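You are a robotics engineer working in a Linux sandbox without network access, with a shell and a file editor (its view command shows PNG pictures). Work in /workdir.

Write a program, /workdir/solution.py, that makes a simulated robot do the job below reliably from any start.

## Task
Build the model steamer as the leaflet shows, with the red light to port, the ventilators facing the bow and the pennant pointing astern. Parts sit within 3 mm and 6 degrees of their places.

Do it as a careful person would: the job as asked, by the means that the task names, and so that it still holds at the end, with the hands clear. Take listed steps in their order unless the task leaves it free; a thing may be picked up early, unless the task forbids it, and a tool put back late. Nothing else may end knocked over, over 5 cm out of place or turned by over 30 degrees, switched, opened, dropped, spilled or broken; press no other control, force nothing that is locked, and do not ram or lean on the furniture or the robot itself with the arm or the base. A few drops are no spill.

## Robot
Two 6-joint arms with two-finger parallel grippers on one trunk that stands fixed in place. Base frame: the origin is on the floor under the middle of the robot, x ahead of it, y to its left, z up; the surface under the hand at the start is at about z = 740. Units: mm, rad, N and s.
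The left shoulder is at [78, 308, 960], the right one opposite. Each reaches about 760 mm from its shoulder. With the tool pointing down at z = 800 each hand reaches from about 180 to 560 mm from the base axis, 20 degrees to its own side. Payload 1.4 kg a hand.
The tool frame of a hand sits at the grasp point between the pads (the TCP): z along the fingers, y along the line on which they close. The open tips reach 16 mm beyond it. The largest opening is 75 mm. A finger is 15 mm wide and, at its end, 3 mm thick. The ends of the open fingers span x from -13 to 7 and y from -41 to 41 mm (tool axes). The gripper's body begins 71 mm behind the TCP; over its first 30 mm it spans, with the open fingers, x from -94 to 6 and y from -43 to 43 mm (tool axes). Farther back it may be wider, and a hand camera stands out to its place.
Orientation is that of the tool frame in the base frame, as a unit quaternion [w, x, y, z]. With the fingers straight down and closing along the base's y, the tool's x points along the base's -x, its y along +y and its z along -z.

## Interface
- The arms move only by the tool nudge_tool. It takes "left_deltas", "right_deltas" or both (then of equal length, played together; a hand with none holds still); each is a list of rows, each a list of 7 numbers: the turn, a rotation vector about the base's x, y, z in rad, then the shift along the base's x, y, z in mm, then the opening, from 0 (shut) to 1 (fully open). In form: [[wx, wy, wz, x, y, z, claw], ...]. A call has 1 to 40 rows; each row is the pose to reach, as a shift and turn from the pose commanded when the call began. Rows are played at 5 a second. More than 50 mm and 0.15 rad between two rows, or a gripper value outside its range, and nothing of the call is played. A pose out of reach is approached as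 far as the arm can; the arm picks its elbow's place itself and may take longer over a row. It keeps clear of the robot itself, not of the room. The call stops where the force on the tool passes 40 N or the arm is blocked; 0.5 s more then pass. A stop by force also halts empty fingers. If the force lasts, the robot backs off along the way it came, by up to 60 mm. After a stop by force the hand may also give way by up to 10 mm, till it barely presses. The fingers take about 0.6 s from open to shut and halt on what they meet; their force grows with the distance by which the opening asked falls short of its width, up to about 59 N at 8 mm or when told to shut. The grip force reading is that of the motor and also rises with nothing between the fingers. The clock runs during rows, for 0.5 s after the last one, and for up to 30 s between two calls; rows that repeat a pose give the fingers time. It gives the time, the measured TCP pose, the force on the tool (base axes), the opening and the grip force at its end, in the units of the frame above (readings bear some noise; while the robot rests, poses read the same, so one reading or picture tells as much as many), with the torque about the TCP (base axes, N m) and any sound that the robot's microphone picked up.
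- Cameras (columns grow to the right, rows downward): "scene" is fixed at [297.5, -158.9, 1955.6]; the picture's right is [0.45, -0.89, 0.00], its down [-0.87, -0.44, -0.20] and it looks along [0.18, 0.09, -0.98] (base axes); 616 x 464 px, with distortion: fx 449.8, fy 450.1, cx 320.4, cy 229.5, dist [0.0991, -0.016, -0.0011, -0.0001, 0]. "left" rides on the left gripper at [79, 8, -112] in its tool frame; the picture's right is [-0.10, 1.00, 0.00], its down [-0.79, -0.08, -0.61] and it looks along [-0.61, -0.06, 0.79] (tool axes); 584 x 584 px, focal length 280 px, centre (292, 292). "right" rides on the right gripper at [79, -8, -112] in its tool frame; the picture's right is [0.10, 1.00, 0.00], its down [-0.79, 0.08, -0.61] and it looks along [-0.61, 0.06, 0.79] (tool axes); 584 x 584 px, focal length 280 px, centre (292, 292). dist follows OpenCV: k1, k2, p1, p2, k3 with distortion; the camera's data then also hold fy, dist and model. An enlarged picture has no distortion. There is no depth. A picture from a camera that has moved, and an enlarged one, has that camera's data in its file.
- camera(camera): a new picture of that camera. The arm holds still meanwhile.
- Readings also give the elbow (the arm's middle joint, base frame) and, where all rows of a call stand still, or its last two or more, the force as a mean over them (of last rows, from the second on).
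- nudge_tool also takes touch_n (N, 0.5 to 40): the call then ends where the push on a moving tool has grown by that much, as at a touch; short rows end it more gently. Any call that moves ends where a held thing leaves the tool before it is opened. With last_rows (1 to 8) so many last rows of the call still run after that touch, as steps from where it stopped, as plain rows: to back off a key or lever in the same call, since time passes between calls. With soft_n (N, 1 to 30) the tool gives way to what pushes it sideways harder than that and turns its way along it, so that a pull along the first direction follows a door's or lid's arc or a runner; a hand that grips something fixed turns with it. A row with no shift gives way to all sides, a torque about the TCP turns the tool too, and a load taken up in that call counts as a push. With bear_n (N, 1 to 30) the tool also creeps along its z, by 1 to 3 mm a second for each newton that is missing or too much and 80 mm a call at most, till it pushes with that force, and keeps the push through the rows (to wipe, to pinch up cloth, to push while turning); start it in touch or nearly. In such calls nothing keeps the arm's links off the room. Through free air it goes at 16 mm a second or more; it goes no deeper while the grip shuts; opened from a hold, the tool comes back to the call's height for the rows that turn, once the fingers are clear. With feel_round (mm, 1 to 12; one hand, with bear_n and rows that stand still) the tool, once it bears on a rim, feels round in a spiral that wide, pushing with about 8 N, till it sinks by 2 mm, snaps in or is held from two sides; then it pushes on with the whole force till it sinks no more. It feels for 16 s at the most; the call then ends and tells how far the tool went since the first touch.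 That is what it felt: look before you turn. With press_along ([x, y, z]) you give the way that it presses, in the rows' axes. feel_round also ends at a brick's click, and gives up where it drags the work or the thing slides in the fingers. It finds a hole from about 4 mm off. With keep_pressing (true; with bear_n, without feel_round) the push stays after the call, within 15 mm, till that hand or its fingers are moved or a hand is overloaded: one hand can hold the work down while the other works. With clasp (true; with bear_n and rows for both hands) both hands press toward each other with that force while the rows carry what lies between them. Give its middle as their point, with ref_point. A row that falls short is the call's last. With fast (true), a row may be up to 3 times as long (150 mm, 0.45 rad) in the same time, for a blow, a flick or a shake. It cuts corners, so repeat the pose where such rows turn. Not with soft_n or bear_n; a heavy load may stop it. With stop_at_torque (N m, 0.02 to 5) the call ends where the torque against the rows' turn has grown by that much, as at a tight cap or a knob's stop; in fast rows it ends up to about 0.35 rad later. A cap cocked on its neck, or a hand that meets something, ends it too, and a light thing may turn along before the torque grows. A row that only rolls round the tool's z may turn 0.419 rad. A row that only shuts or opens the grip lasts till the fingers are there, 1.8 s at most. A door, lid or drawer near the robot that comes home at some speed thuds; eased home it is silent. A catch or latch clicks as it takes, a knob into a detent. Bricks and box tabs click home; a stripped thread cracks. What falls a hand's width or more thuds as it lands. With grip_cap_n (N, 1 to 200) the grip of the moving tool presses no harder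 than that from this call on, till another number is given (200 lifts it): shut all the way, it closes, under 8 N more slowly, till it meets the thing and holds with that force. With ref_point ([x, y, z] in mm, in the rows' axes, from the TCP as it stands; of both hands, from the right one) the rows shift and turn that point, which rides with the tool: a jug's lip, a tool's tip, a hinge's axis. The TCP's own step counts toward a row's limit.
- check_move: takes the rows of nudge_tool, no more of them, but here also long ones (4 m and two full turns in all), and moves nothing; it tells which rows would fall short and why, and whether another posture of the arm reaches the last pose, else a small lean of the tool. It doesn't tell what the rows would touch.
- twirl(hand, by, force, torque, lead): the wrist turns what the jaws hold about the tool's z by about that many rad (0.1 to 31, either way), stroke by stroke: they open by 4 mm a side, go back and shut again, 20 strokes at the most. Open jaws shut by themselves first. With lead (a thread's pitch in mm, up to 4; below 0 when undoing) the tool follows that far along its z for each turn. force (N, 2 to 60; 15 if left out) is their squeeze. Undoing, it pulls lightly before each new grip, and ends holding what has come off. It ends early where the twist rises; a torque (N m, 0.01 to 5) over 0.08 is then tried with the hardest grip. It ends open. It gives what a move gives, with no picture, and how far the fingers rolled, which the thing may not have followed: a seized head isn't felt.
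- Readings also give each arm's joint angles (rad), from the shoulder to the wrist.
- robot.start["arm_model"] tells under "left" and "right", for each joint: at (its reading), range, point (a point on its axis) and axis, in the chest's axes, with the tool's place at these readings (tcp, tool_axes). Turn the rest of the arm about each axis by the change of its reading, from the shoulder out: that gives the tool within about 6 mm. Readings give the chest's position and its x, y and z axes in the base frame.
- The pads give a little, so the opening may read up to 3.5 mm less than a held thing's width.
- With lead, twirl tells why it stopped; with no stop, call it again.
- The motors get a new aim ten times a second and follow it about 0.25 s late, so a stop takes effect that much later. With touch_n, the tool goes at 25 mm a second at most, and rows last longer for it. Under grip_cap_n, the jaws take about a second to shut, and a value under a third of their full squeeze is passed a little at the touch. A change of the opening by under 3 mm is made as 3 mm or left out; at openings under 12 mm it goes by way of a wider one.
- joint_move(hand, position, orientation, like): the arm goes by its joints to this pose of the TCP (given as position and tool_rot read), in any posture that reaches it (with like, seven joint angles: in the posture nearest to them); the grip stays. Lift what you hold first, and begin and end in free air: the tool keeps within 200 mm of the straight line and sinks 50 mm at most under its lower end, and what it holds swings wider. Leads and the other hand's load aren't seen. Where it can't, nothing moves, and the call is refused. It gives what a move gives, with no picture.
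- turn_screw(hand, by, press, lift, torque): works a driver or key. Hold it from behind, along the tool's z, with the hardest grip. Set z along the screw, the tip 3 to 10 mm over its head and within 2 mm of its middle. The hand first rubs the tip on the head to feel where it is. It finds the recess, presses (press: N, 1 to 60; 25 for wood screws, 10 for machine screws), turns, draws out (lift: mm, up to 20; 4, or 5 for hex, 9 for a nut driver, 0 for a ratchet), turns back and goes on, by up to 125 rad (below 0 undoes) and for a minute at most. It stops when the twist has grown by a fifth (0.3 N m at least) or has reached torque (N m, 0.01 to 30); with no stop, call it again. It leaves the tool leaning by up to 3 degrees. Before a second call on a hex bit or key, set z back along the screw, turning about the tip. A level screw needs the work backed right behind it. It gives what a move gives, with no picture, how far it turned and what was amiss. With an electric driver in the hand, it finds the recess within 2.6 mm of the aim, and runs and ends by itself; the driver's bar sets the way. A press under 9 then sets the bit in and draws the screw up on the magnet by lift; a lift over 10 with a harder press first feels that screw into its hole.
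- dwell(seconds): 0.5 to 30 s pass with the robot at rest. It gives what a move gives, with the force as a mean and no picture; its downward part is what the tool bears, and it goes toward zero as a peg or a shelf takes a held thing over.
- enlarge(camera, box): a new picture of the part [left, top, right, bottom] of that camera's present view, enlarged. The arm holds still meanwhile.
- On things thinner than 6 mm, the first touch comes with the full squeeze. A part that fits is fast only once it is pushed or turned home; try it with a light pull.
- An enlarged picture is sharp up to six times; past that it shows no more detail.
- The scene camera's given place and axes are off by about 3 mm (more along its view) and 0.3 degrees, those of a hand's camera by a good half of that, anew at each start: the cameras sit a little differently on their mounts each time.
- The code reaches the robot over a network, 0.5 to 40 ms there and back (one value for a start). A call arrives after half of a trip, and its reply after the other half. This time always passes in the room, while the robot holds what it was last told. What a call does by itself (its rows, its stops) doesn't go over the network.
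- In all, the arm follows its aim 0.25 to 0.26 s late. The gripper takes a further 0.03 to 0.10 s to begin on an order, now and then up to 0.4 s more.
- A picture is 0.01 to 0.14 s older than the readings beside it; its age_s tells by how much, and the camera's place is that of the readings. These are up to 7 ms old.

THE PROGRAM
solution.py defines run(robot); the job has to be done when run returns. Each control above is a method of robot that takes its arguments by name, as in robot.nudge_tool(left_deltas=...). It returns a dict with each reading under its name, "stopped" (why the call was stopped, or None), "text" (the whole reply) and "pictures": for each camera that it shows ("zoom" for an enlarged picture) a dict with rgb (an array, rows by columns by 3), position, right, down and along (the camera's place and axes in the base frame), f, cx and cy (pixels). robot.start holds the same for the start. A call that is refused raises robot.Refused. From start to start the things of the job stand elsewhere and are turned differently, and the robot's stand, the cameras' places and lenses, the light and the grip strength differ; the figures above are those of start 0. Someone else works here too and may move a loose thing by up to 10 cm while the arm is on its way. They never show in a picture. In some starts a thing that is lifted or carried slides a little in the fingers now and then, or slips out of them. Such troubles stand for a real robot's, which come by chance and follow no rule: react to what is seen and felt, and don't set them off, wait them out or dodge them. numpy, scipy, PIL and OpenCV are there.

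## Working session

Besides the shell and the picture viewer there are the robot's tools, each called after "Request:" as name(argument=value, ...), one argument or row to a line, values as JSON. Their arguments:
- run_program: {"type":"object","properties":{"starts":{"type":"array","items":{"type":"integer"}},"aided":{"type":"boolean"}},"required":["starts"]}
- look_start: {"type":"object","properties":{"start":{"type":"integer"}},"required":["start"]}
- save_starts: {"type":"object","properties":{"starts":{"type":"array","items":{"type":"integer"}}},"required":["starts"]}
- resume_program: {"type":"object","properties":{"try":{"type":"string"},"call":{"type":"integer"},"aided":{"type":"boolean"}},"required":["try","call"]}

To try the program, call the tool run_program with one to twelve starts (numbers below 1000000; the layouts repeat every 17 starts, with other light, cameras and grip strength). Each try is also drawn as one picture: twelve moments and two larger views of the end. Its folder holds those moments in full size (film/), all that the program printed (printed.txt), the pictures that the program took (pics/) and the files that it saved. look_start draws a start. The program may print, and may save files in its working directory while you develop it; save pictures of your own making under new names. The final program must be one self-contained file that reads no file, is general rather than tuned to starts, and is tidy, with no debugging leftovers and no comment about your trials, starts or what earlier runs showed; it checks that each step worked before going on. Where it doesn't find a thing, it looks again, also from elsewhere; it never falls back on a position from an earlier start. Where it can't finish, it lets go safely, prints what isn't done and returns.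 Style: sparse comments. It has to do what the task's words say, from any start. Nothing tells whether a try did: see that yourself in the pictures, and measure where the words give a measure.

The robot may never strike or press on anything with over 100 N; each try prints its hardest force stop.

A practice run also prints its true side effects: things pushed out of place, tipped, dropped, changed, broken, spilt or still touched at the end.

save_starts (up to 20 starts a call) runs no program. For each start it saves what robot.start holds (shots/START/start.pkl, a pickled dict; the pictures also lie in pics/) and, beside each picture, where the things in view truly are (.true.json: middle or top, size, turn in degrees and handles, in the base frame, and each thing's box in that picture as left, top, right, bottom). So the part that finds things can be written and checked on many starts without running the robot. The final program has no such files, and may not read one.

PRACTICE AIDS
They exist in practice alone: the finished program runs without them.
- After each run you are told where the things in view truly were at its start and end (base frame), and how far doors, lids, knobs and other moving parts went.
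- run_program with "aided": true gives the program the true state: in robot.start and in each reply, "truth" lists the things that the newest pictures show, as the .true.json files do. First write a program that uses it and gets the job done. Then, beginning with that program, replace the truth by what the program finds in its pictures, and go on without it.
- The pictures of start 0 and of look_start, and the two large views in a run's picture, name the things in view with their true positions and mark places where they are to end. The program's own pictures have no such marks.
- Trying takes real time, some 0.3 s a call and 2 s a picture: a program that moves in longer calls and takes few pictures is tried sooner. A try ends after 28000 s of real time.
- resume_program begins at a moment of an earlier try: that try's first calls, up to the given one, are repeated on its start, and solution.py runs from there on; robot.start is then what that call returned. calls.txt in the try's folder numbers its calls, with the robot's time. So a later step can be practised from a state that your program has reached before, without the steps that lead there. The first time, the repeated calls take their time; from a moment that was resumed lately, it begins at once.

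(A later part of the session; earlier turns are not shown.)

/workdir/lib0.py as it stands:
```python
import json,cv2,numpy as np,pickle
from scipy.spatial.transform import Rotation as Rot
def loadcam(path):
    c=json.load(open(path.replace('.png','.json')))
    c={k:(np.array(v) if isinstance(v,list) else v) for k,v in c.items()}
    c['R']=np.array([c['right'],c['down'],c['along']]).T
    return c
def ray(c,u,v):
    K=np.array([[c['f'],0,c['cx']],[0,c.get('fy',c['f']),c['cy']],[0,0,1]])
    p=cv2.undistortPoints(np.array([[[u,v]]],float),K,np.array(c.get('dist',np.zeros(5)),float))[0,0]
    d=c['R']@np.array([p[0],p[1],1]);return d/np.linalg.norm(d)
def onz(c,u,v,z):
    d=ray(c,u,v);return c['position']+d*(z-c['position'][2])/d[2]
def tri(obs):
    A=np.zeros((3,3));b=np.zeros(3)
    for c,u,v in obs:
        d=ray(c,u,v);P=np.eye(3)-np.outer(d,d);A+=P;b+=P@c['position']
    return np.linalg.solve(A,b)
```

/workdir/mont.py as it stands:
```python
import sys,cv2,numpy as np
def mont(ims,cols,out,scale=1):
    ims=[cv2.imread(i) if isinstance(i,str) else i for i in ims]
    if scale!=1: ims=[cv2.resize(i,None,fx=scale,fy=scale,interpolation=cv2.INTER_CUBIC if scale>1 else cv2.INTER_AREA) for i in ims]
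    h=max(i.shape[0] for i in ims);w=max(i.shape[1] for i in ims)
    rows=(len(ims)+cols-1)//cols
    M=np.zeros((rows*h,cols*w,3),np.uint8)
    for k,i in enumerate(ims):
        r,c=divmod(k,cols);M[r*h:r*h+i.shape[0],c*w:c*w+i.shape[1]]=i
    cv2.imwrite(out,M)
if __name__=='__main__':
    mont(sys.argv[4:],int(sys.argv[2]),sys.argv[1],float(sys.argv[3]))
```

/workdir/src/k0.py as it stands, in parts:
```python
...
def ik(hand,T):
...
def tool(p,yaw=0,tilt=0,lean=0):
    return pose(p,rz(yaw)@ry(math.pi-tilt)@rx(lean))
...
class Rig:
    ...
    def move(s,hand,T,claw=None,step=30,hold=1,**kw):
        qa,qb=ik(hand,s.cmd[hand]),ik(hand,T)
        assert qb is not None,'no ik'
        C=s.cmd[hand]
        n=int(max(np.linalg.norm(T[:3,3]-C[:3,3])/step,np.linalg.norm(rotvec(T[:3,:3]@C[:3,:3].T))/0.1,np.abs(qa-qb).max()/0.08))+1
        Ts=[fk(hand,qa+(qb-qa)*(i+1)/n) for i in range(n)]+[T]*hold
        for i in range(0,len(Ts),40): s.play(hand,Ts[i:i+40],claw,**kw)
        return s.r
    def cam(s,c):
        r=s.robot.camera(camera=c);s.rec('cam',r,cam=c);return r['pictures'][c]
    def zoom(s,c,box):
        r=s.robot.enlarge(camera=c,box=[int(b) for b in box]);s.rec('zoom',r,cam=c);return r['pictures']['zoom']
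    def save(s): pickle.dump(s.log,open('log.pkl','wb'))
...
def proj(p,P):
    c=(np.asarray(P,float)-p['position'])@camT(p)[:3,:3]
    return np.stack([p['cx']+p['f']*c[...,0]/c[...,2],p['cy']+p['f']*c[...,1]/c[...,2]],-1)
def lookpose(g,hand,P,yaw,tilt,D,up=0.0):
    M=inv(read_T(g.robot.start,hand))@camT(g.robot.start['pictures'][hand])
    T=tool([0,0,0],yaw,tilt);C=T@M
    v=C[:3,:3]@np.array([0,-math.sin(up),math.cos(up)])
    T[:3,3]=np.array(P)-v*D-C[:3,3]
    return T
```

Request:
run_program(
  starts=[0],
  aided=true,
)

```text
start 0: the program ran to its end; ended at 311 s after 228 calls; force stops 0; side effects: none; picture: runs/004_start0/film.png
truly, at the start (base frame, mm): long saloon middle [384.0, 247.0, 764.0], turned 47.0 degrees; boat deck middle [440.0, -360.0, 768.0], turned -90.0 degrees; wheelhouse middle [539.0, 388.0, 759.0], turned 3.0 degrees; stern cabin middle [466.0, 117.0, 761.0], turned 74.0 degrees; funnel middle [626.0, 358.0, 774.0], turned -105.0 degrees; brass binnacle middle [561.0, 220.0, 760.0], turned 176.0 degrees; capstan middle [641.0, 214.0, 759.0], turned 83.0 degrees; red side light middle [640.0, -380.0, 759.0], turned -72.0 degrees; cowl ventilator middle [534.0, -374.0, 772.0], turned -53.0 degrees; lifeboat middle [396.0, 19.0, 761.0], turned -101.0 degrees; hatch cover middle [353.0, 111.0, 758.0], turned 10.0 degrees; green side light middle [545.0, -484.0, 749.0], turned 107.0 degrees; cowl ventilator middle [531.0, -442.0, 772.0], turned 147.0 degrees; lifeboat middle [408.0, -158.0, 761.0], turned -180.0 degrees; hatch cover middle [368.0, -57.0, 758.0], turned -83.0 degrees; foremast middle [340.0, -310.0, 826.0], turned -90.0 degrees
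truly, at the end (base frame, mm): long saloon middle [384.0, 247.0, 764.0], turned 47.0 degrees; boat deck middle [440.0, -360.0, 768.0], turned -90.0 degrees; wheelhouse middle [539.0, 388.0, 759.0], turned 3.0 degrees; stern cabin middle [466.0, 117.0, 761.0], turned 74.0 degrees; funnel middle [626.0, 358.0, 774.0], turned -105.0 degrees; brass binnacle middle [561.0, 220.0, 760.0], turned 176.0 degrees; capstan middle [641.0, 214.0, 759.0], turned 83.0 degrees; red side light middle [640.0, -380.0, 759.0], turned -72.0 degrees; cowl ventilator middle [534.0, -374.0, 772.0], turned -53.0 degrees; lifeboat middle [396.0, 19.0, 761.0], turned -101.0 degrees; hatch cover middle [353.0, 111.0, 758.0], turned 10.0 degrees; green side light middle [545.0, -484.0, 749.0], turned 107.0 degrees; cowl ventilator middle [531.0, -442.0, 772.0], turned 147.0 degrees; hatch cover middle [368.0, -57.0, 758.0], turned -83.0 degrees; foremast middle [340.0, -310.0, 826.0], turned -90.0 degrees; mainmast middle [340.0, -360.0, 822.0], turned -90.0 degrees
 240
none cowl ventilator
none cowl ventilator
cowl ventilator right 75 [ 473.18 -376.19  976.29] 340
lifeboat left 78 [321.7  105.17 877.18] 300
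lifeboat left 81 [309.83 -55.3  877.18] 300
lifeboat left 84 [412.25  18.84 875.94] 240
hatch cover left 87 [278.7  197.17 874.18] 300
hatch cover left 90 [266.83  36.7  874.18] 300
hatch cover left 93 [379.2  110.84 871.08] 240
green side light right 96 [ 554.48 -483.42  951.97] 340
green side light right 99 [ 554.48 -483.42  951.97] 340
green side light right 102 [ 484.18 -486.19  953.29] 340
cowl ventilator right 105 [ 540.48 -441.42  974.97] 340
cowl ventilator right 108 [ 540.48 -441.42  974.97] 340
cowl ventilator right 111 [ 470.18 -444.19  976.29] 340
lifeboat right 114 [ 352.59 -116.    951.92] 340
lifeboat right 117 [ 366.   -213.41  951.92] 340
lifeboat right 120 [ 383.58 -160.19  972.74] 340
hatch cover right 123 [282.17  18.29 874.65] 300
hatch cover right 126 [ 292.71 -142.83  874.65] 300
hatch cover right 129 [394.02 -56.26 871.7 ] 240
foremast right 132 [ 261.67 -242.21  952.13] 300
foremast right 135 [ 272.21 -388.33  952.13] 300
foremast right 138 [ 362.03 -310.14  969.42] 270
lamp left 141 [558.12 421.76 878.48] 340
lamp left 144 [551.7  211.57 891.46] 340
lamp left 147 [607.84 305.77 882.78] 270
main right 150 [ 269.72 -300.26  956.66] 300
main right 153 [ 280.26 -430.28  956.66] 300
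main right 156 [ 362.03 -360.14  965.42] 270
flag right 159 [ 241.36 -324.77  955.85] 340
flag right 162 [ 254.77 -508.64  955.85] 340
flag right 165 [ 342.88 -411.02  974.05] 300
foretop right 168 [ 287.28 -263.52  955.73] 240
foretop right 171 [ 293.52 -362.72  955.73] 240
foretop right 174 [ 371.34 -308.09  954.07] 200
maintop right 177 [ 287.28 -313.52  955.73] 240
maintop right 180 [ 293.52 -412.72  955.73] 240
maintop right 183 [ 371.34 -358.09  954.07] 200
flagtop right 186 [ 269.72 -360.26  954.66] 300
flagtop right 189 [ 280.26 -490.28  954.66] 300
flagtop right 192 [ 362.03 -420.14  963.42] 270
rack right 195 [ 284.59 -318.    955.92] 340
rack right 198 [ 298.   -415.41  955.92] 340
rack right 201 [ 352.72 -362.19  977.77] 340
bow right 204 [ 527.28 -193.52  905.73] 240
bow right 207 [ 533.52 -292.72  905.73] 240
bow right 210 [ 566.32 -238.68  927.21] 220
mid right 213 [511.1  -63.1  915.73] 240
mid right 216 [ 543.12 -118.69  902.09] 220
mid right 219 [563.19 -75.09 918.66] 200
stern left 222 [534.39 142.97 905.26] 240
stern left 225 [511.32  76.99 905.26] 240
stern left 228 [563.68  88.61 908.25] 200
```

```bash
cd /workdir; d=$(ls -d runs/* | tail -1); ls $d; ls $d/pics/*.png | xargs -n1 basename | tr '\n' ' '
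```

```text
calls.txt
film
film.png
log.pkl
pics
printed.txt
solution.py
000_left.png 000_right.png 000_scene.png 002_left.png 003_zoom.png 006_left.png 007_zoom.png 009_left.png 010_zoom.png 013_right.png 014_zoom.png 017_right.png 018_zoom.png 020_right.png 021_zoom.png 024_left.png 025_zoom.png 028_left.png 029_zoom.png 031_left.png 032_zoom.png 035_left.png 036_zoom.png 039_left.png 040_zoom.png 042_left.png 043_zoom.png 046_left.png 047_zoom.png 050_left.png 051_zoom.png 053_left.png 054_zoom.png 057_left.png 058_zoom.png 061_left.png 062_zoom.png 064_left.png 065_zoom.png 068_left.png 069_zoom.png 071_left.png 072_zoom.png 075_left.png 076_zoom.png 078_right.png 079_zoom.png 082_right.png 083_zoom.png 085_right.png 086_zoom.png 089_right.png 090_zoom.png 092_left.png 094_zoom.png 097_left.png 098_zoom.png 100_left.png 101_zoom.png 104_left.png 105_zoom.png 107_left.png 108_zoom.png 111_left.png 112_zoom.png 114_right.png 115_zoom.png 117_right.png 118_zoom.png 121_right.png 122_zoom.png 124_right.png 125_zoom.png 127_right.png 128_zoom.png 131_right.png 132_zoom.png 134_right.png 135_zoom.png 138_right.png 139_zoom.png 141_right.png 142_zoom.png 144_right.png 145_zoom.png 148_right.png 149_zoom.png 151_right.png 152_zoom.png 154_right.png 155_zoom.png 158_right.png 159_zoom.png 161_right.png 162_zoom.png 164_left.png 165_zoom.png 168_left.png 169_zoom.png 171_left.png 172_zoom.png 174_right.png 175_zoom.png 178_right.png 179_zoom.png 181_right.png 182_zoom.png 184_right.png 185_zoom.png 188_right.png 189_zoom.png 191_right.png 192_zoom.png 194_right.png 195_zoom.png 198_right.png 199_zoom.png 201_right.png 202_zoom.png 204_right.png 205_zoom.png 207_right.png 208_zoom.png 211_right.png 212_zoom.png 214_right.png 215_zoom.png 217_right.png 218_zoom.png 220_right.png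 221_zoom.png 224_right.png 225_zoom.png 227_right.png 228_zoom.png 230_right.png 231_zoom.png 233_right.png 234_zoom.png 237_right.png 238_zoom.png 240_right.png 241_zoom.png 243_right.png 244_zoom.png 246_right.png 247_zoom.png 249_right.png 250_zoom.png 252_left.png 253_zoom.png 256_left.png 257_zoom.png 259_left.png 260_zoom.png 
```

```bash
cd /workdir; cat >> lib0.py <<'E'
import glob,os
def loadrun(d):
    log=pickle.load(open(d+'/log.pkl','rb'))
    pics=sorted([p for p in glob.glob(d+'/pics/*.png') if not os.path.basename(p).startswith('000_')],key=lambda p:int(os.path.basename(p).split('_')[0]))
    k=0
    for e in log:
        if e['pics']: e['file']=pics[k];k+=1
    assert k==len(pics),(k,len(pics))
    return log
E
cat > t4.py <<'E'
from lib0 import *
from mont import mont
import sys
log=loadrun('runs/004_start0')
z=[e for e in log if e['kind']=='zoom']
ims=[]
for e in z:
    im=cv2.imread(e['file'])[::-1,::-1].copy()
    im=(255*(im/255.)**0.75).astype(np.uint8)
    cv2.putText(im,e['name']+' '+os.path.basename(e['file'])[:3],(5,25),0,0.8,(0,255,255),2);ims.append(im)
for k in range(0,len(ims),20): mont(ims[k:k+20],5,f'v/s{k//20}.png',0.66)
print(len(ims))
E
python3 t4.py
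```

```text
76
```

View /workdir/v/s0.png

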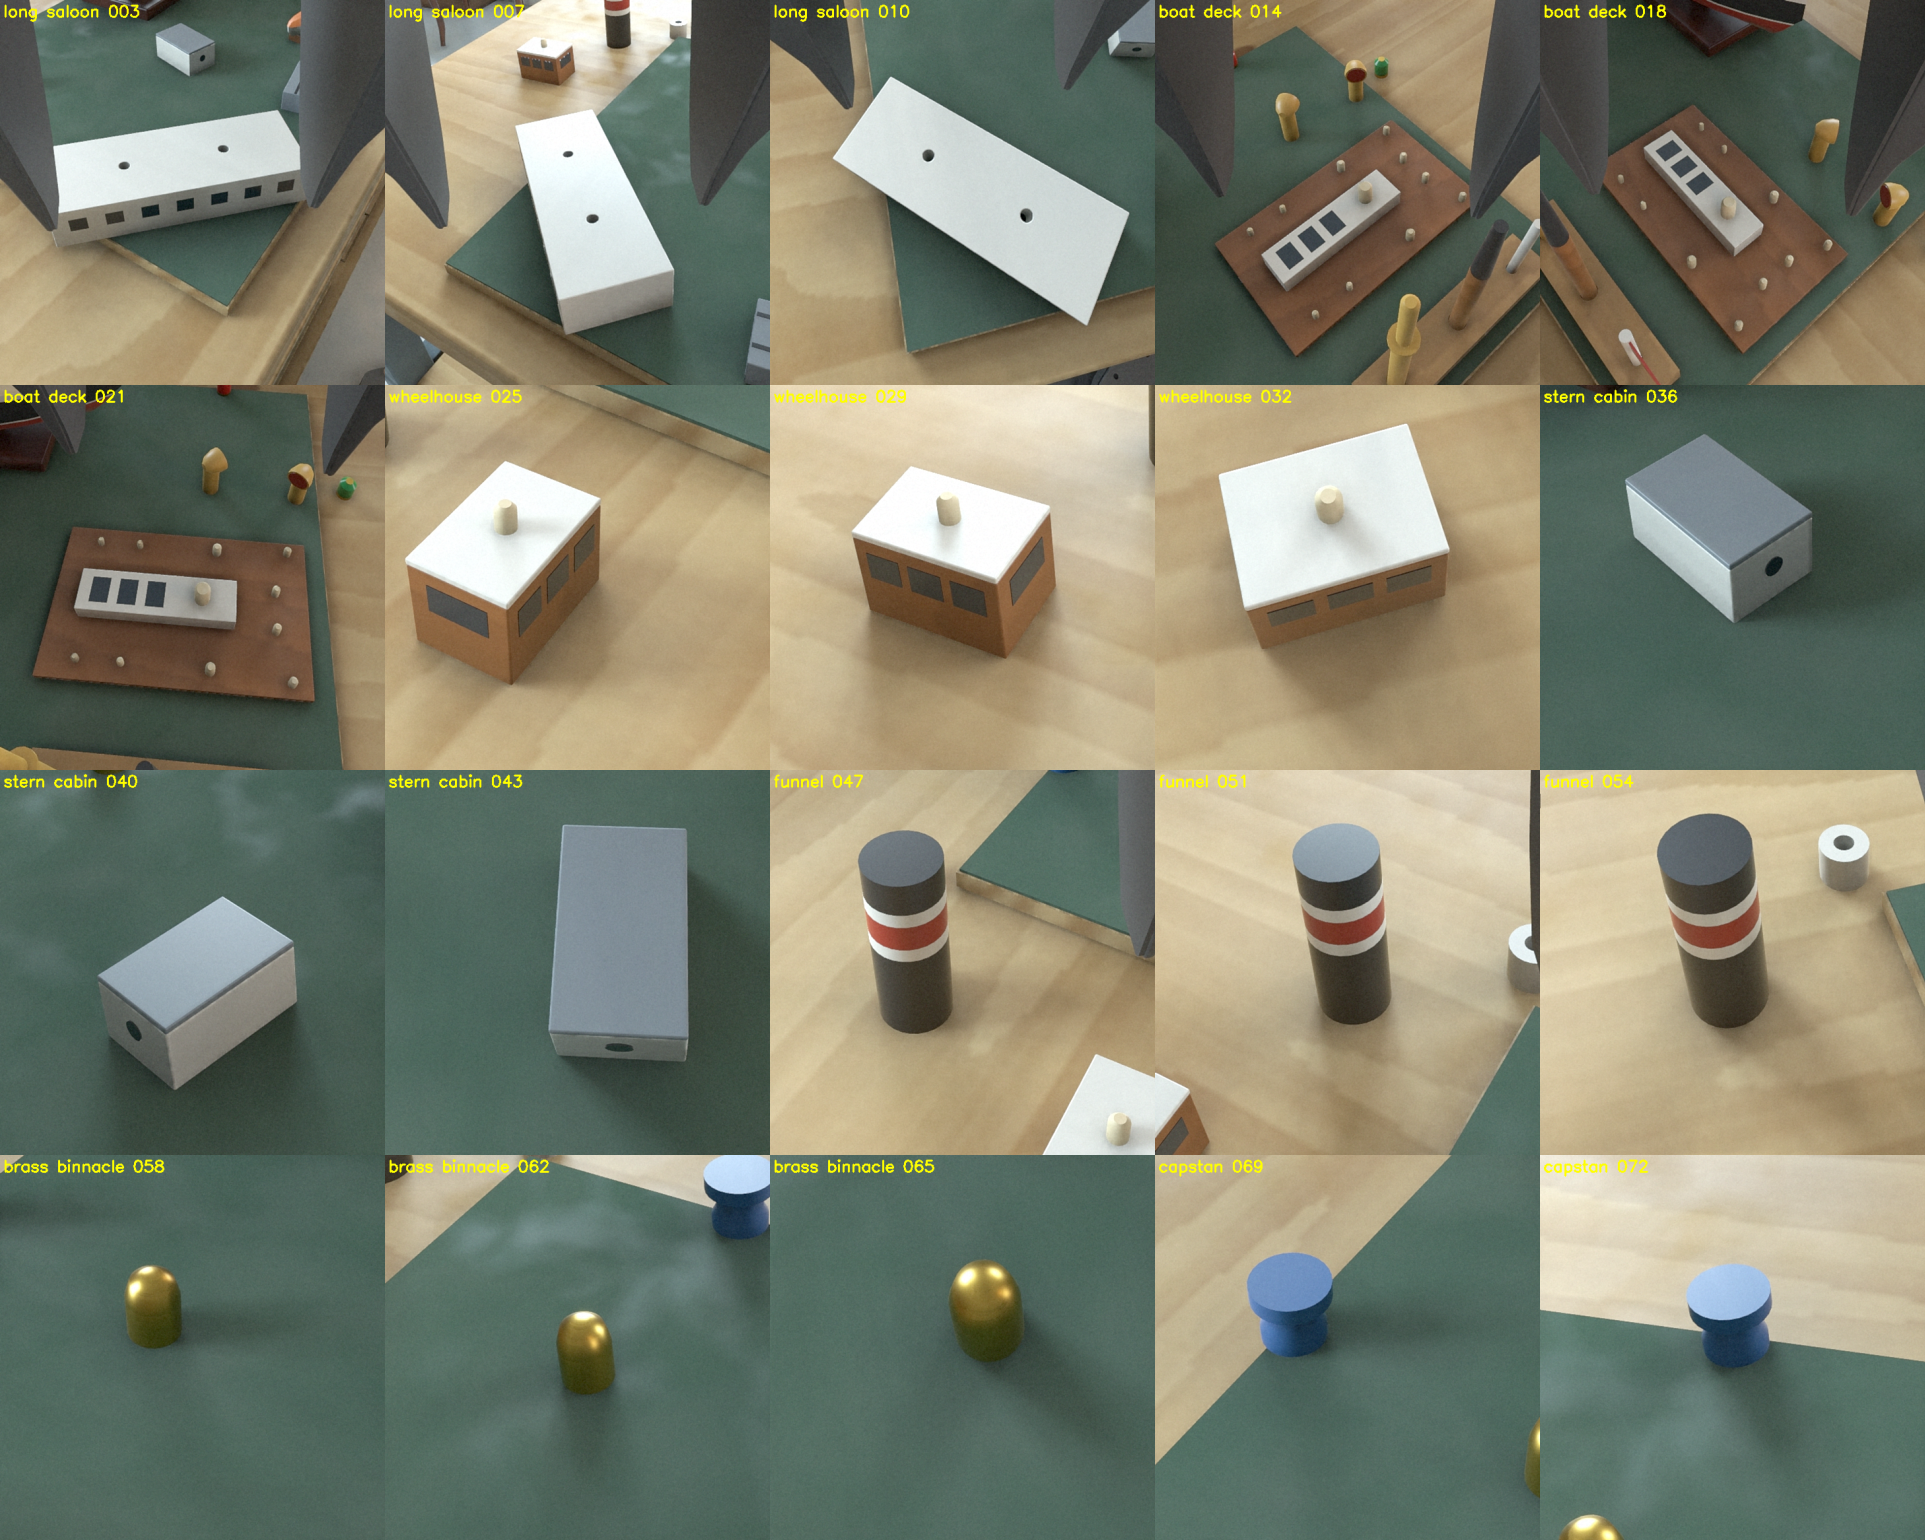

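View /workdir/v/s1.png

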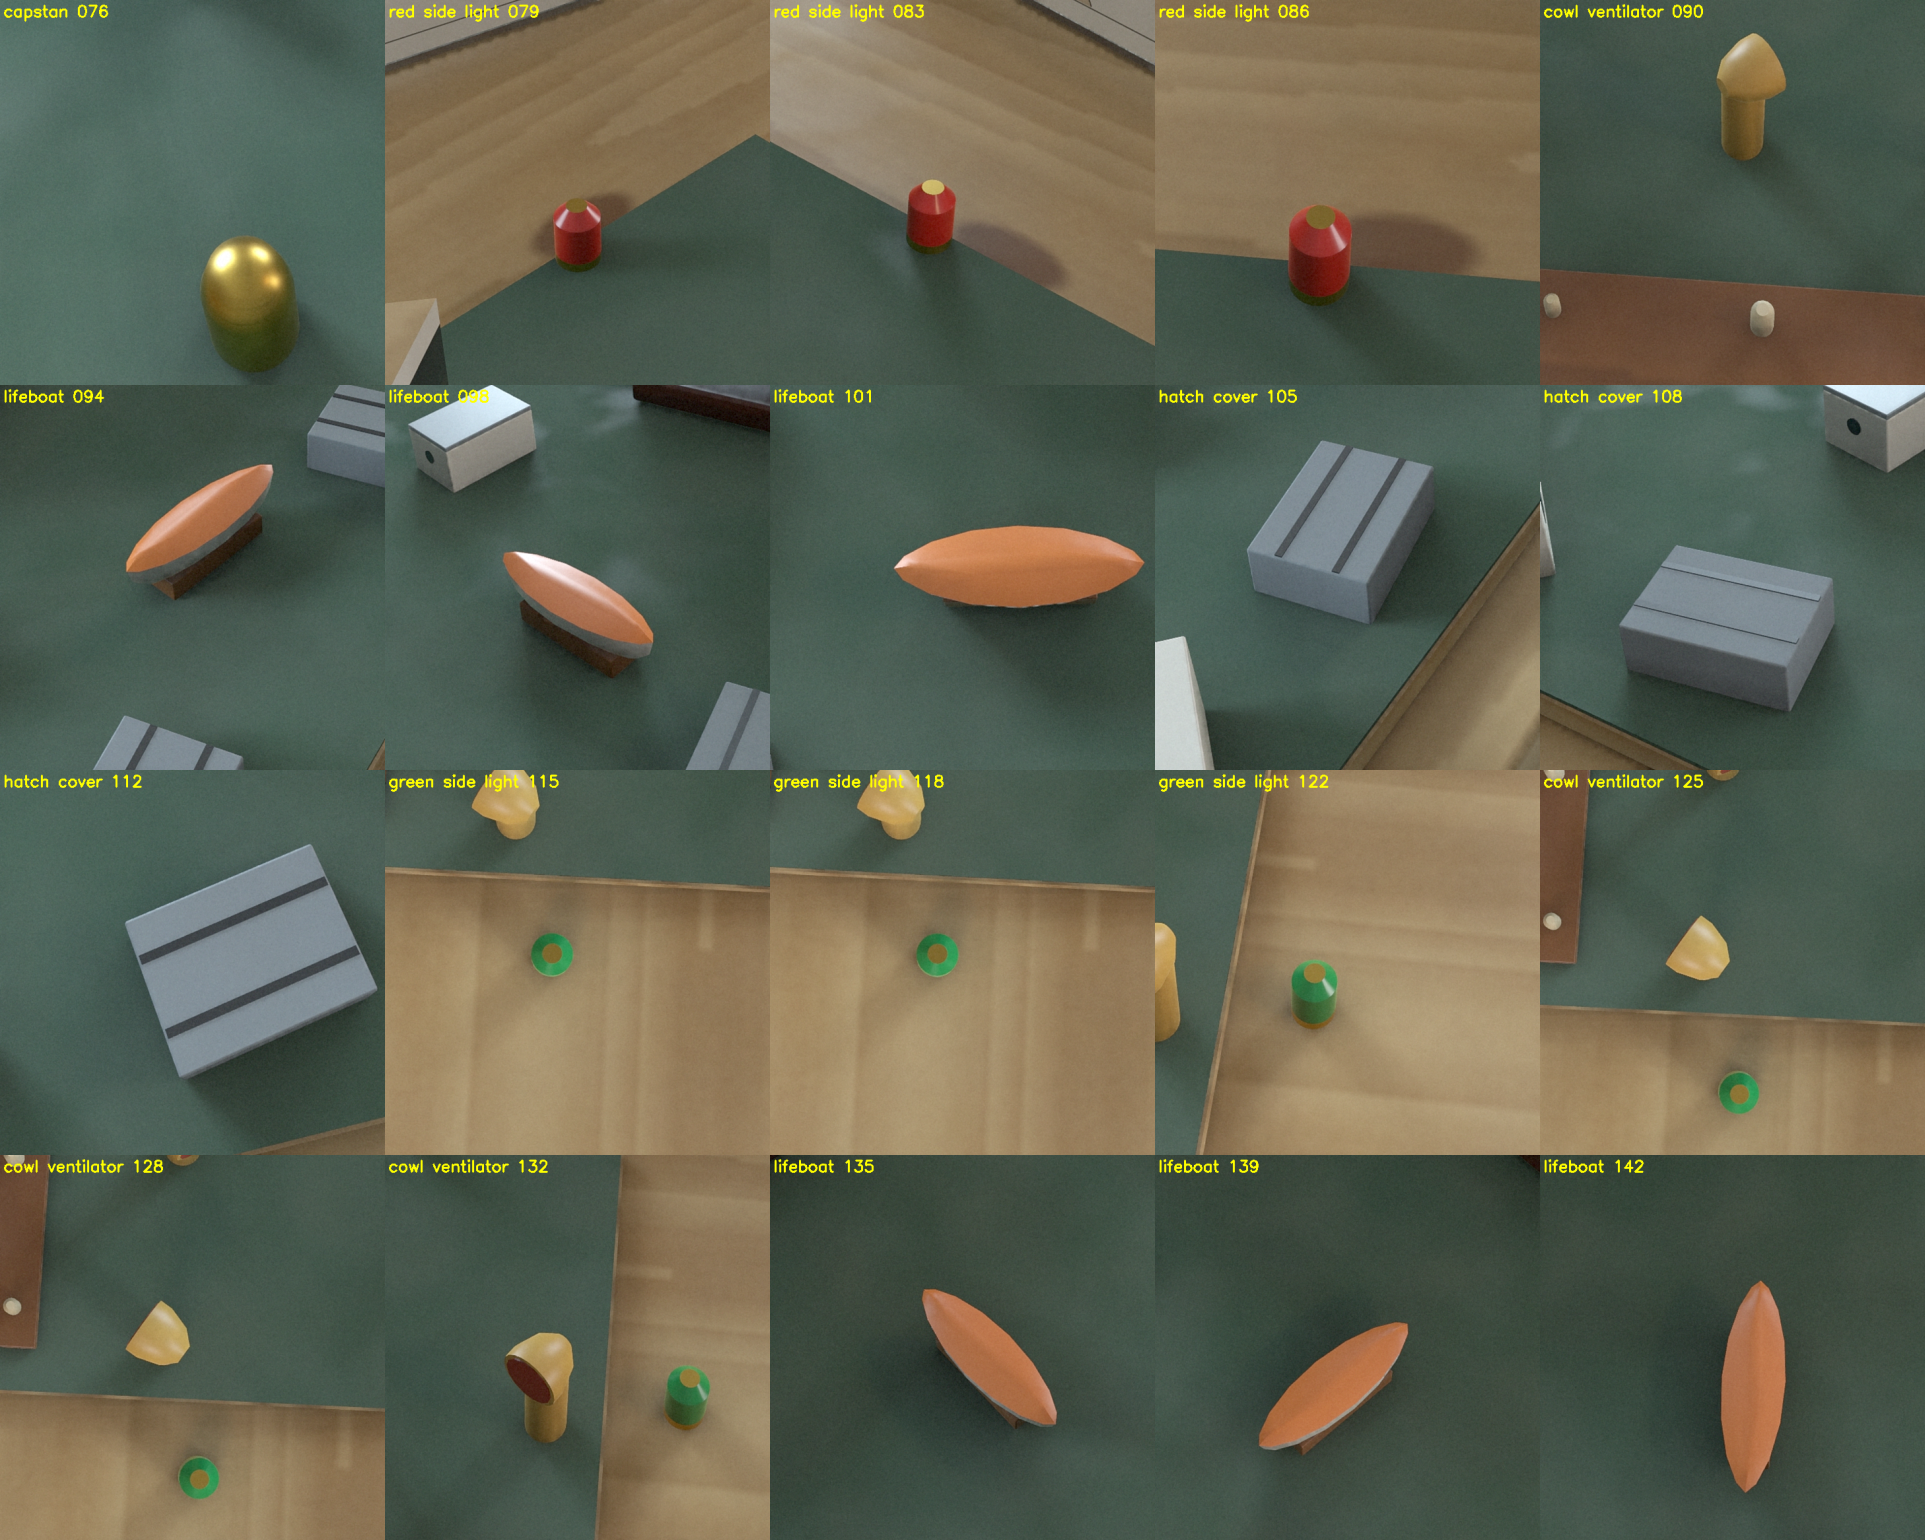

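View /workdir/v/s2.png

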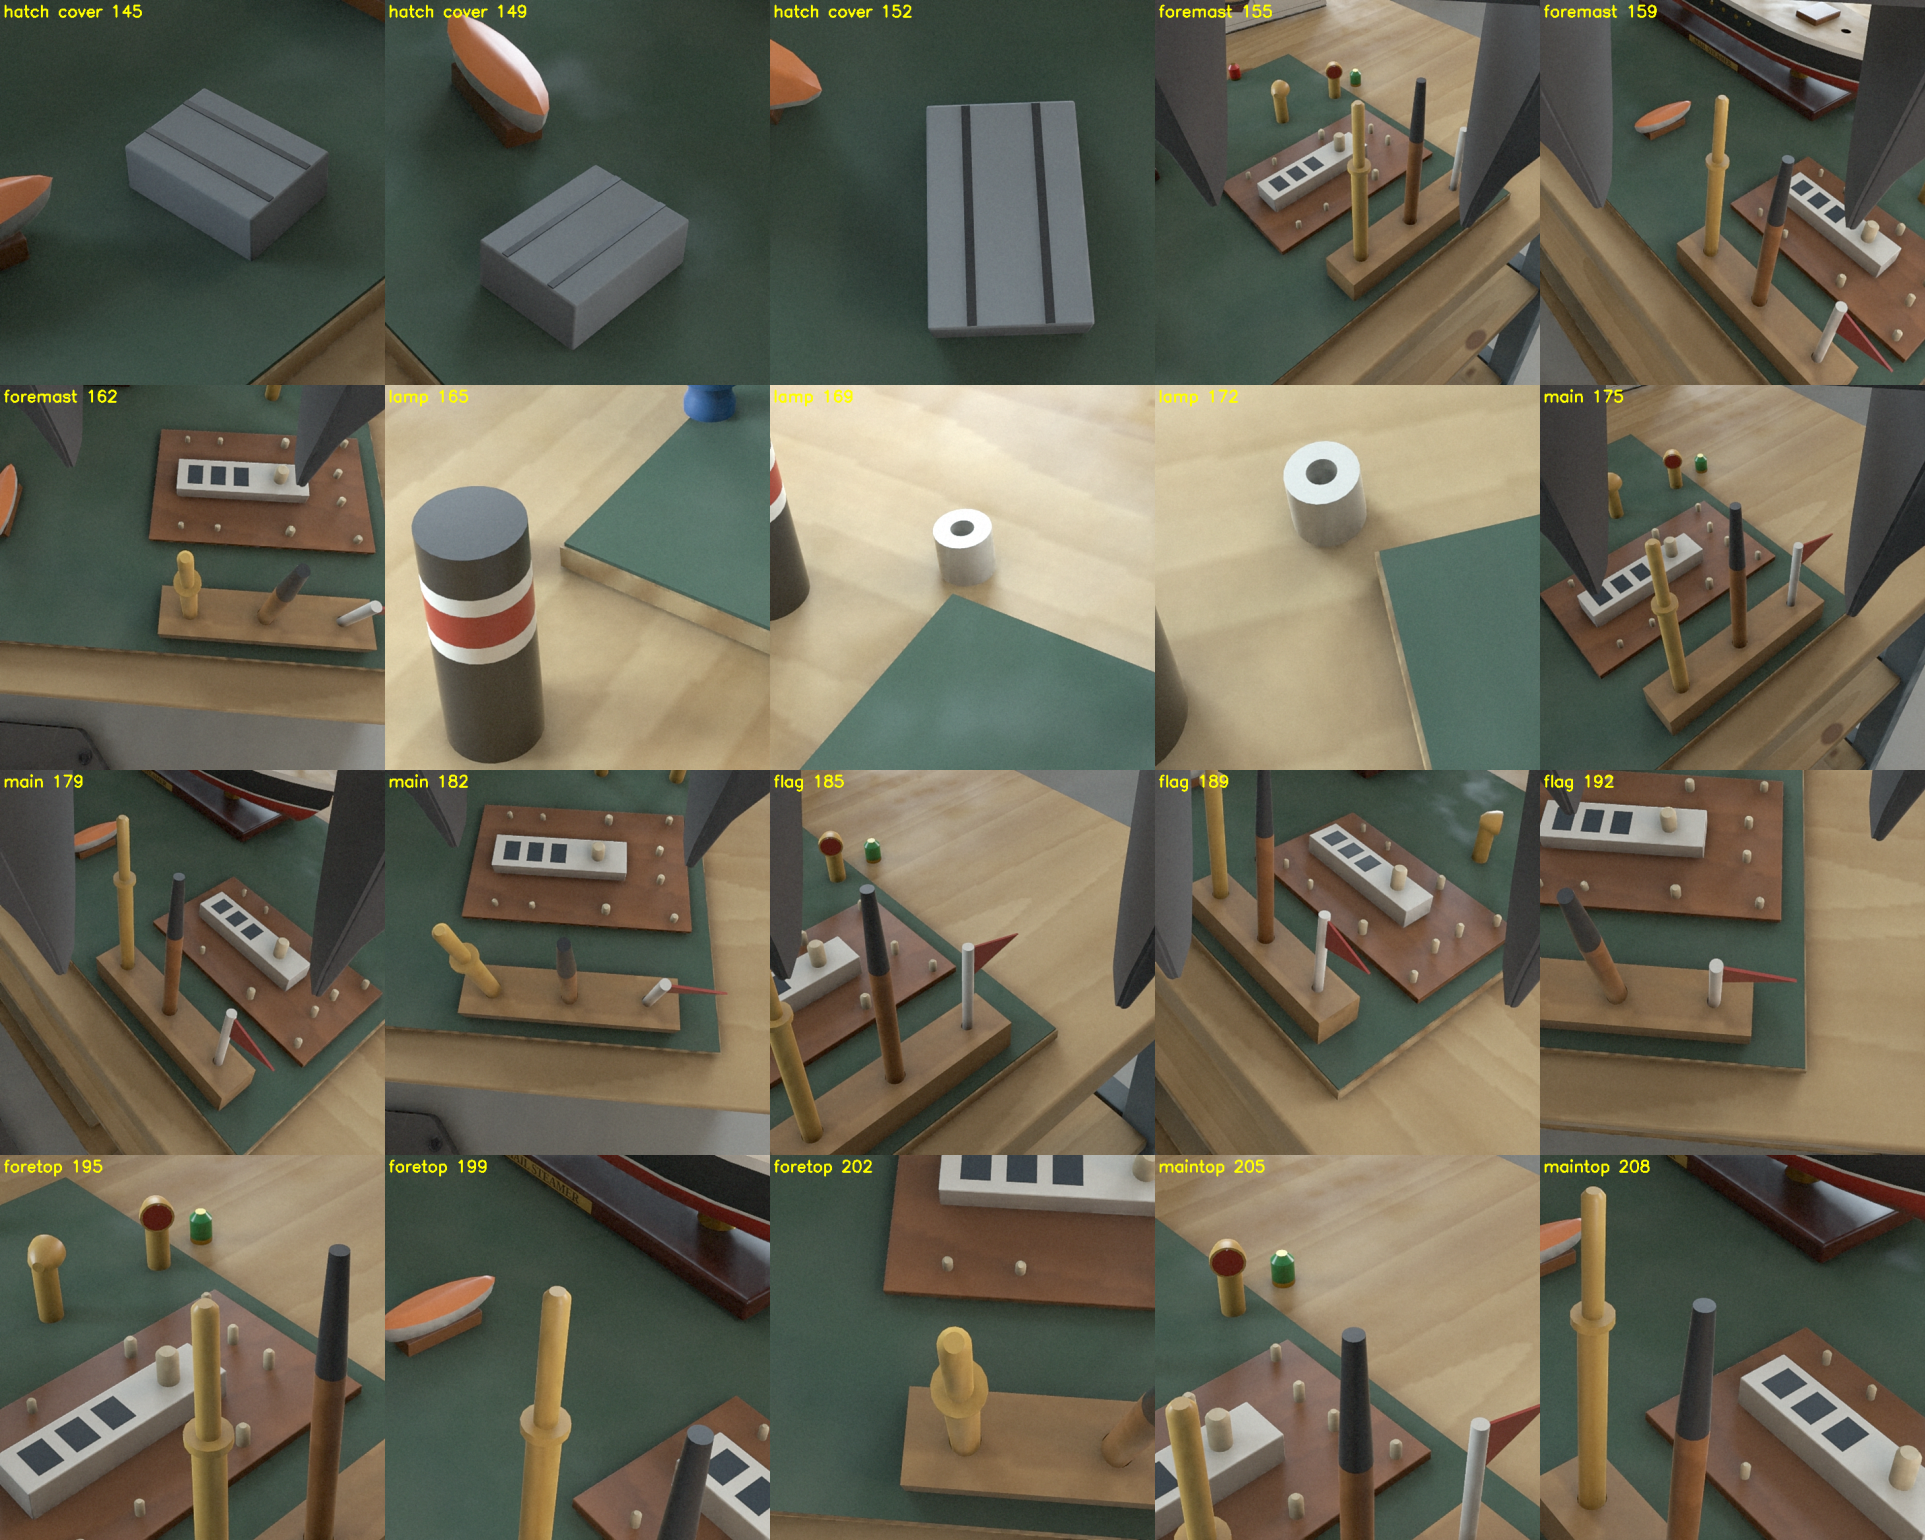

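View /workdir/v/s3.png

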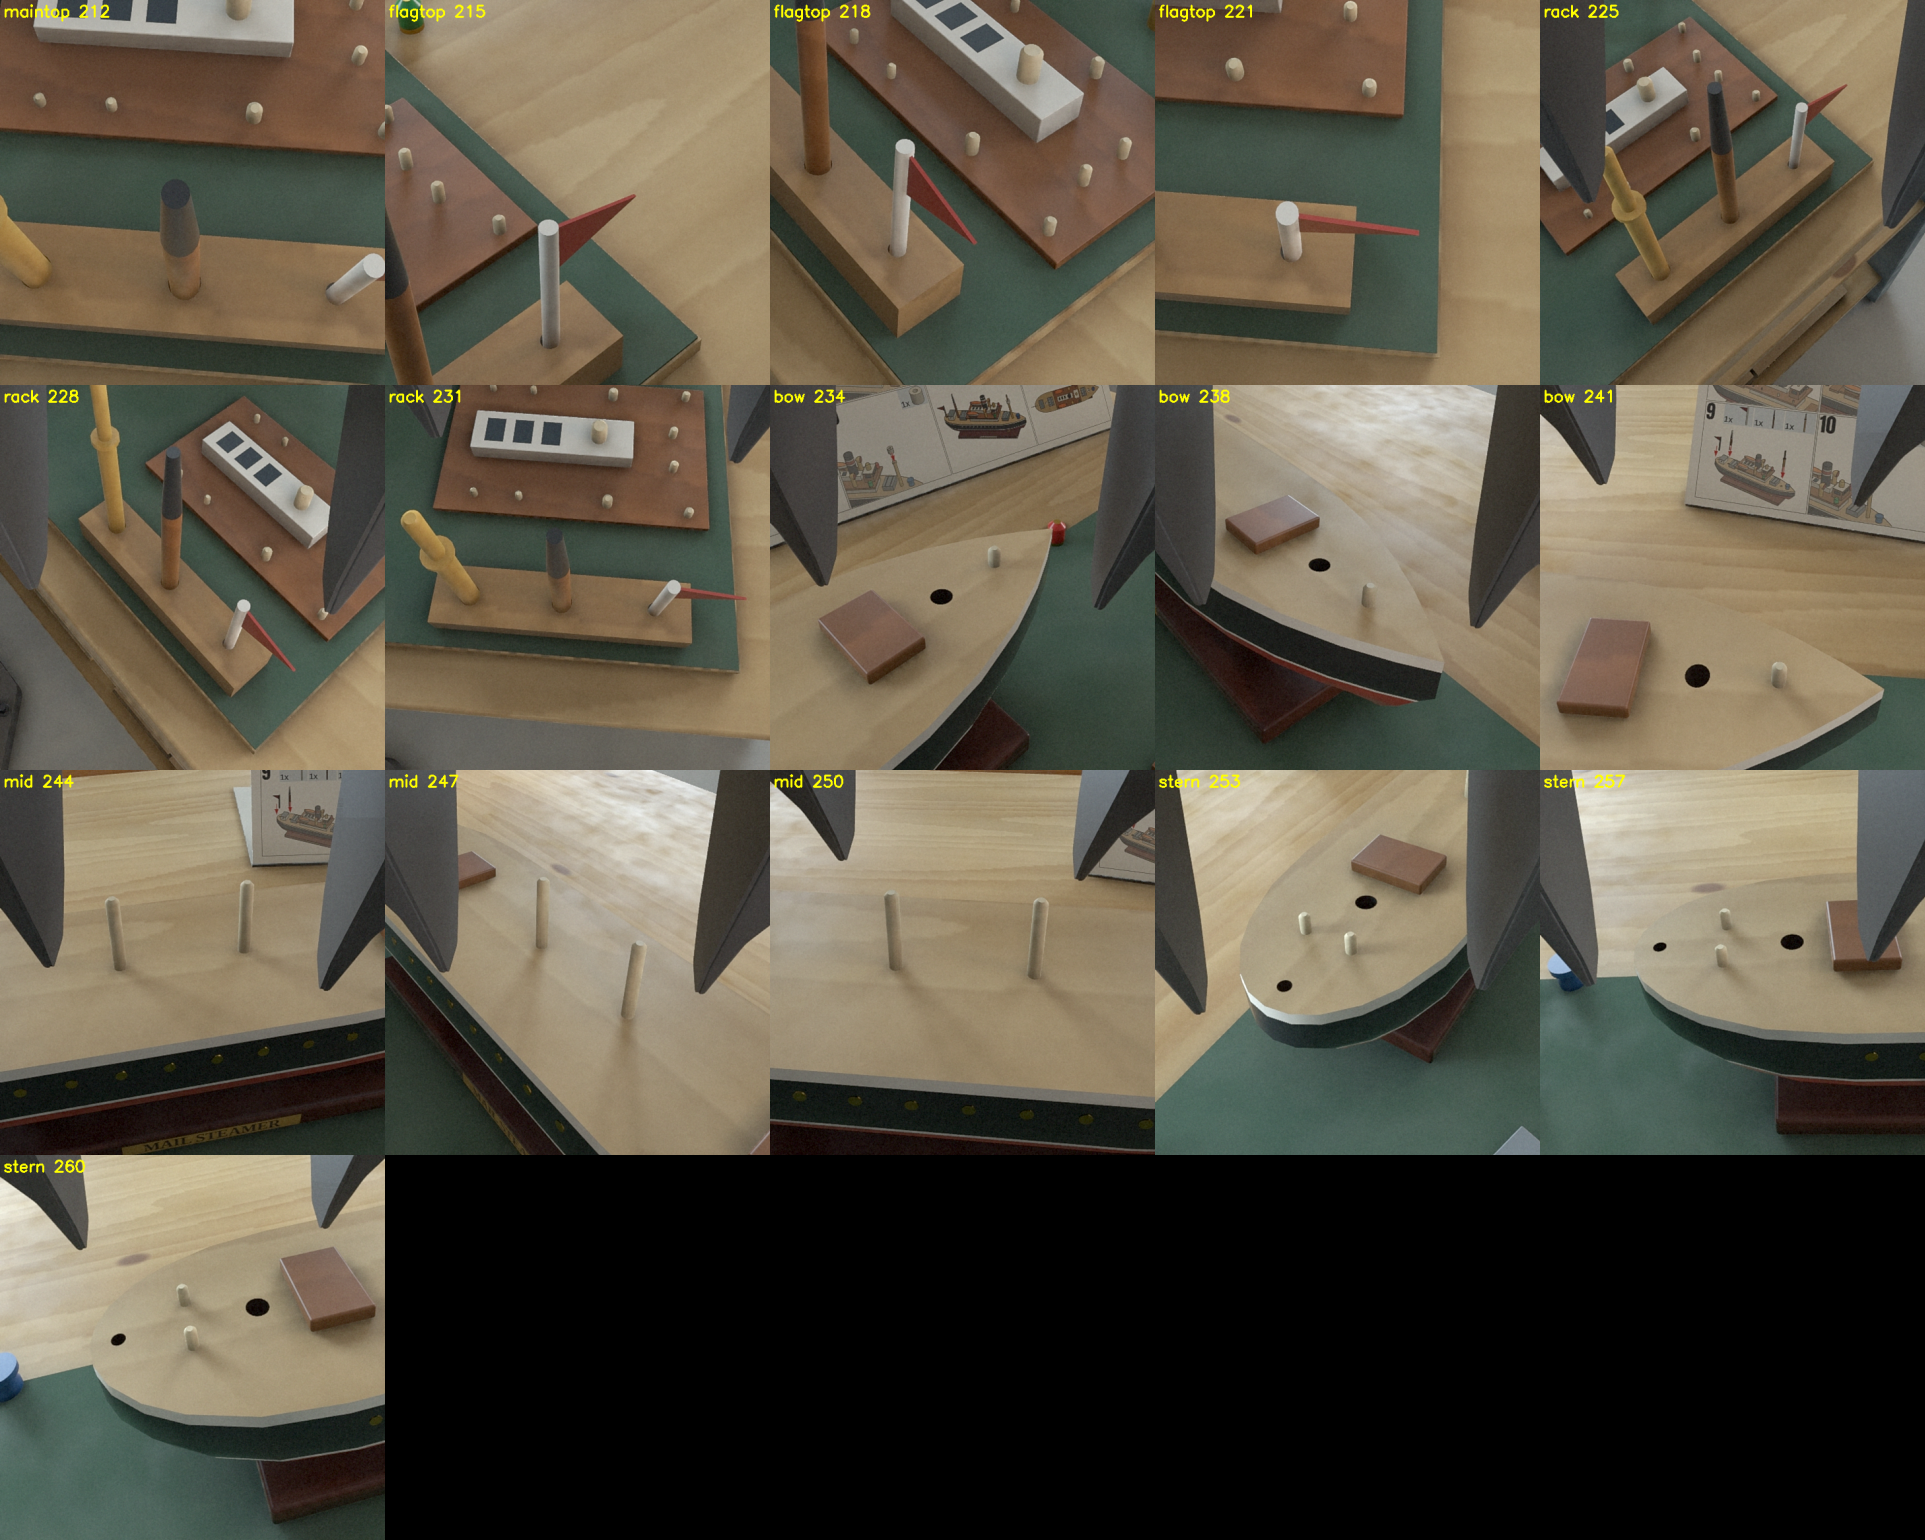

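```bash
cd /workdir
cat > e3.py <<'E'
def run(robot):
    g=Rig(robot);d=math.radians
    g.move('left',tool([180,560,1030],d(60),0));g.move('right',tool([180,-560,1030],d(-60),0))
    p=g.cam('scene')
    fm=[t for t in robot.start['truth'] if t['name']=='foremast'][0]['centre']
    o=np.array([fm[0]-340,fm[1]+310,0]);print(o)
    for P,hw in (([580,60,830],110),([580,-80,830],110),([580,-220,830],110),([580,-80,800],260),([480,150,750],260),([480,-300,750],260),([340,-360,800],110),([850,-300,850],300)):
        P=np.array(P)+o;u=proj(p,P);w=p['f']*hw/np.linalg.norm(P-p['position'])
        g.zoom('scene',[max(0,u[0]-w),max(0,u[1]-w*.75),min(616,u[0]+w),min(464,u[1]+w*.75)])
    if abs(robot.start['pictures']['scene']['position'][0]-297.5)<1:
        def shot(hand,P,hw):
            p=g.cam(hand);u=proj(p,P);w=max(49,p['f']*hw/np.linalg.norm(np.array(P)-p['position']));u=np.clip(u,w,584-w)
            g.zoom(hand,[u[0]-w,u[1]-w,u[0]+w,u[1]+w])
        for yl,tl,claw in ((0,0,1),(0,0,0.3),(-60,0,0.3),(-60,0,0),(30,0,1)):
            g.move('left',tool([400,60,980],d(yl),d(tl)),claw=claw,hold=5)
            g.move('right',lookpose(g,'right',[400,60,1000],d(75),d(40),330,0.0))
            shot('right',[400,60,1040],130);shot('right',[400,60,990],40);shot('left',[400,60,980],45)
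        g.move('left',tool([300,400,1000]),claw=1)
        for P,yaw,tilt,D,up,hand in (([396,19,761],45,35,230,0.15,'right'),([396,19,761],75,35,230,0.15,'right'),([408,-158,761],75,30,230,0.2,'right')):
            T=lookpose(g,hand,P,d(yaw),d(tilt),D,up);print(T[:3,3],ik(hand,T))
        g.move('right',tool([400,-150,960],0,d(20)))
        for T,Ps in ((tool([450,-130,830],d(10),d(30)),([[580,-80,800],150],[[580,-250,800],70])),(tool([450,-130,830],d(-30),d(30)),([[534,-374,772],30],[[531,-442,772],30],[[640,-380,760],20],[[440,-360,765],100])),(tool([450,-130,830],d(-55),d(30)),([[534,-374,772],30],[[531,-442,772],30],[[440,-360,765],100]))):
            g.move('right',T)
            for P,hw in Ps: shot('right',P,hw)
        g.move('right',tool([400,-150,960],0,d(20)));g.move('right',tool([300,-200,1000]))
        g.move('left',tool([400,130,930],d(-45),d(20)))
        for T,Ps in ((tool([400,100,815],d(-70),d(30)),([[396,19,761],45],[[408,-158,761],45])),(tool([440,30,815],d(-110),d(25)),([[408,-158,761],45],)),(tool([400,30,815],d(-20),d(30)),([[396,19,761],45],[[580,0,800],150])),(tool([500,200,815],d(0),d(35)),([[641,214,760],20],[[561,220,760],20],[[580,100,800],70]))):
            if ik('left',T) is None: print('no',T[:3,3]);continue
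            g.move('left',T)
            for P,hw in Ps: shot('left',P,hw)
    g.save()
E
cat src/k0.py e3.py > solution.py
```

```text
(no output)
```

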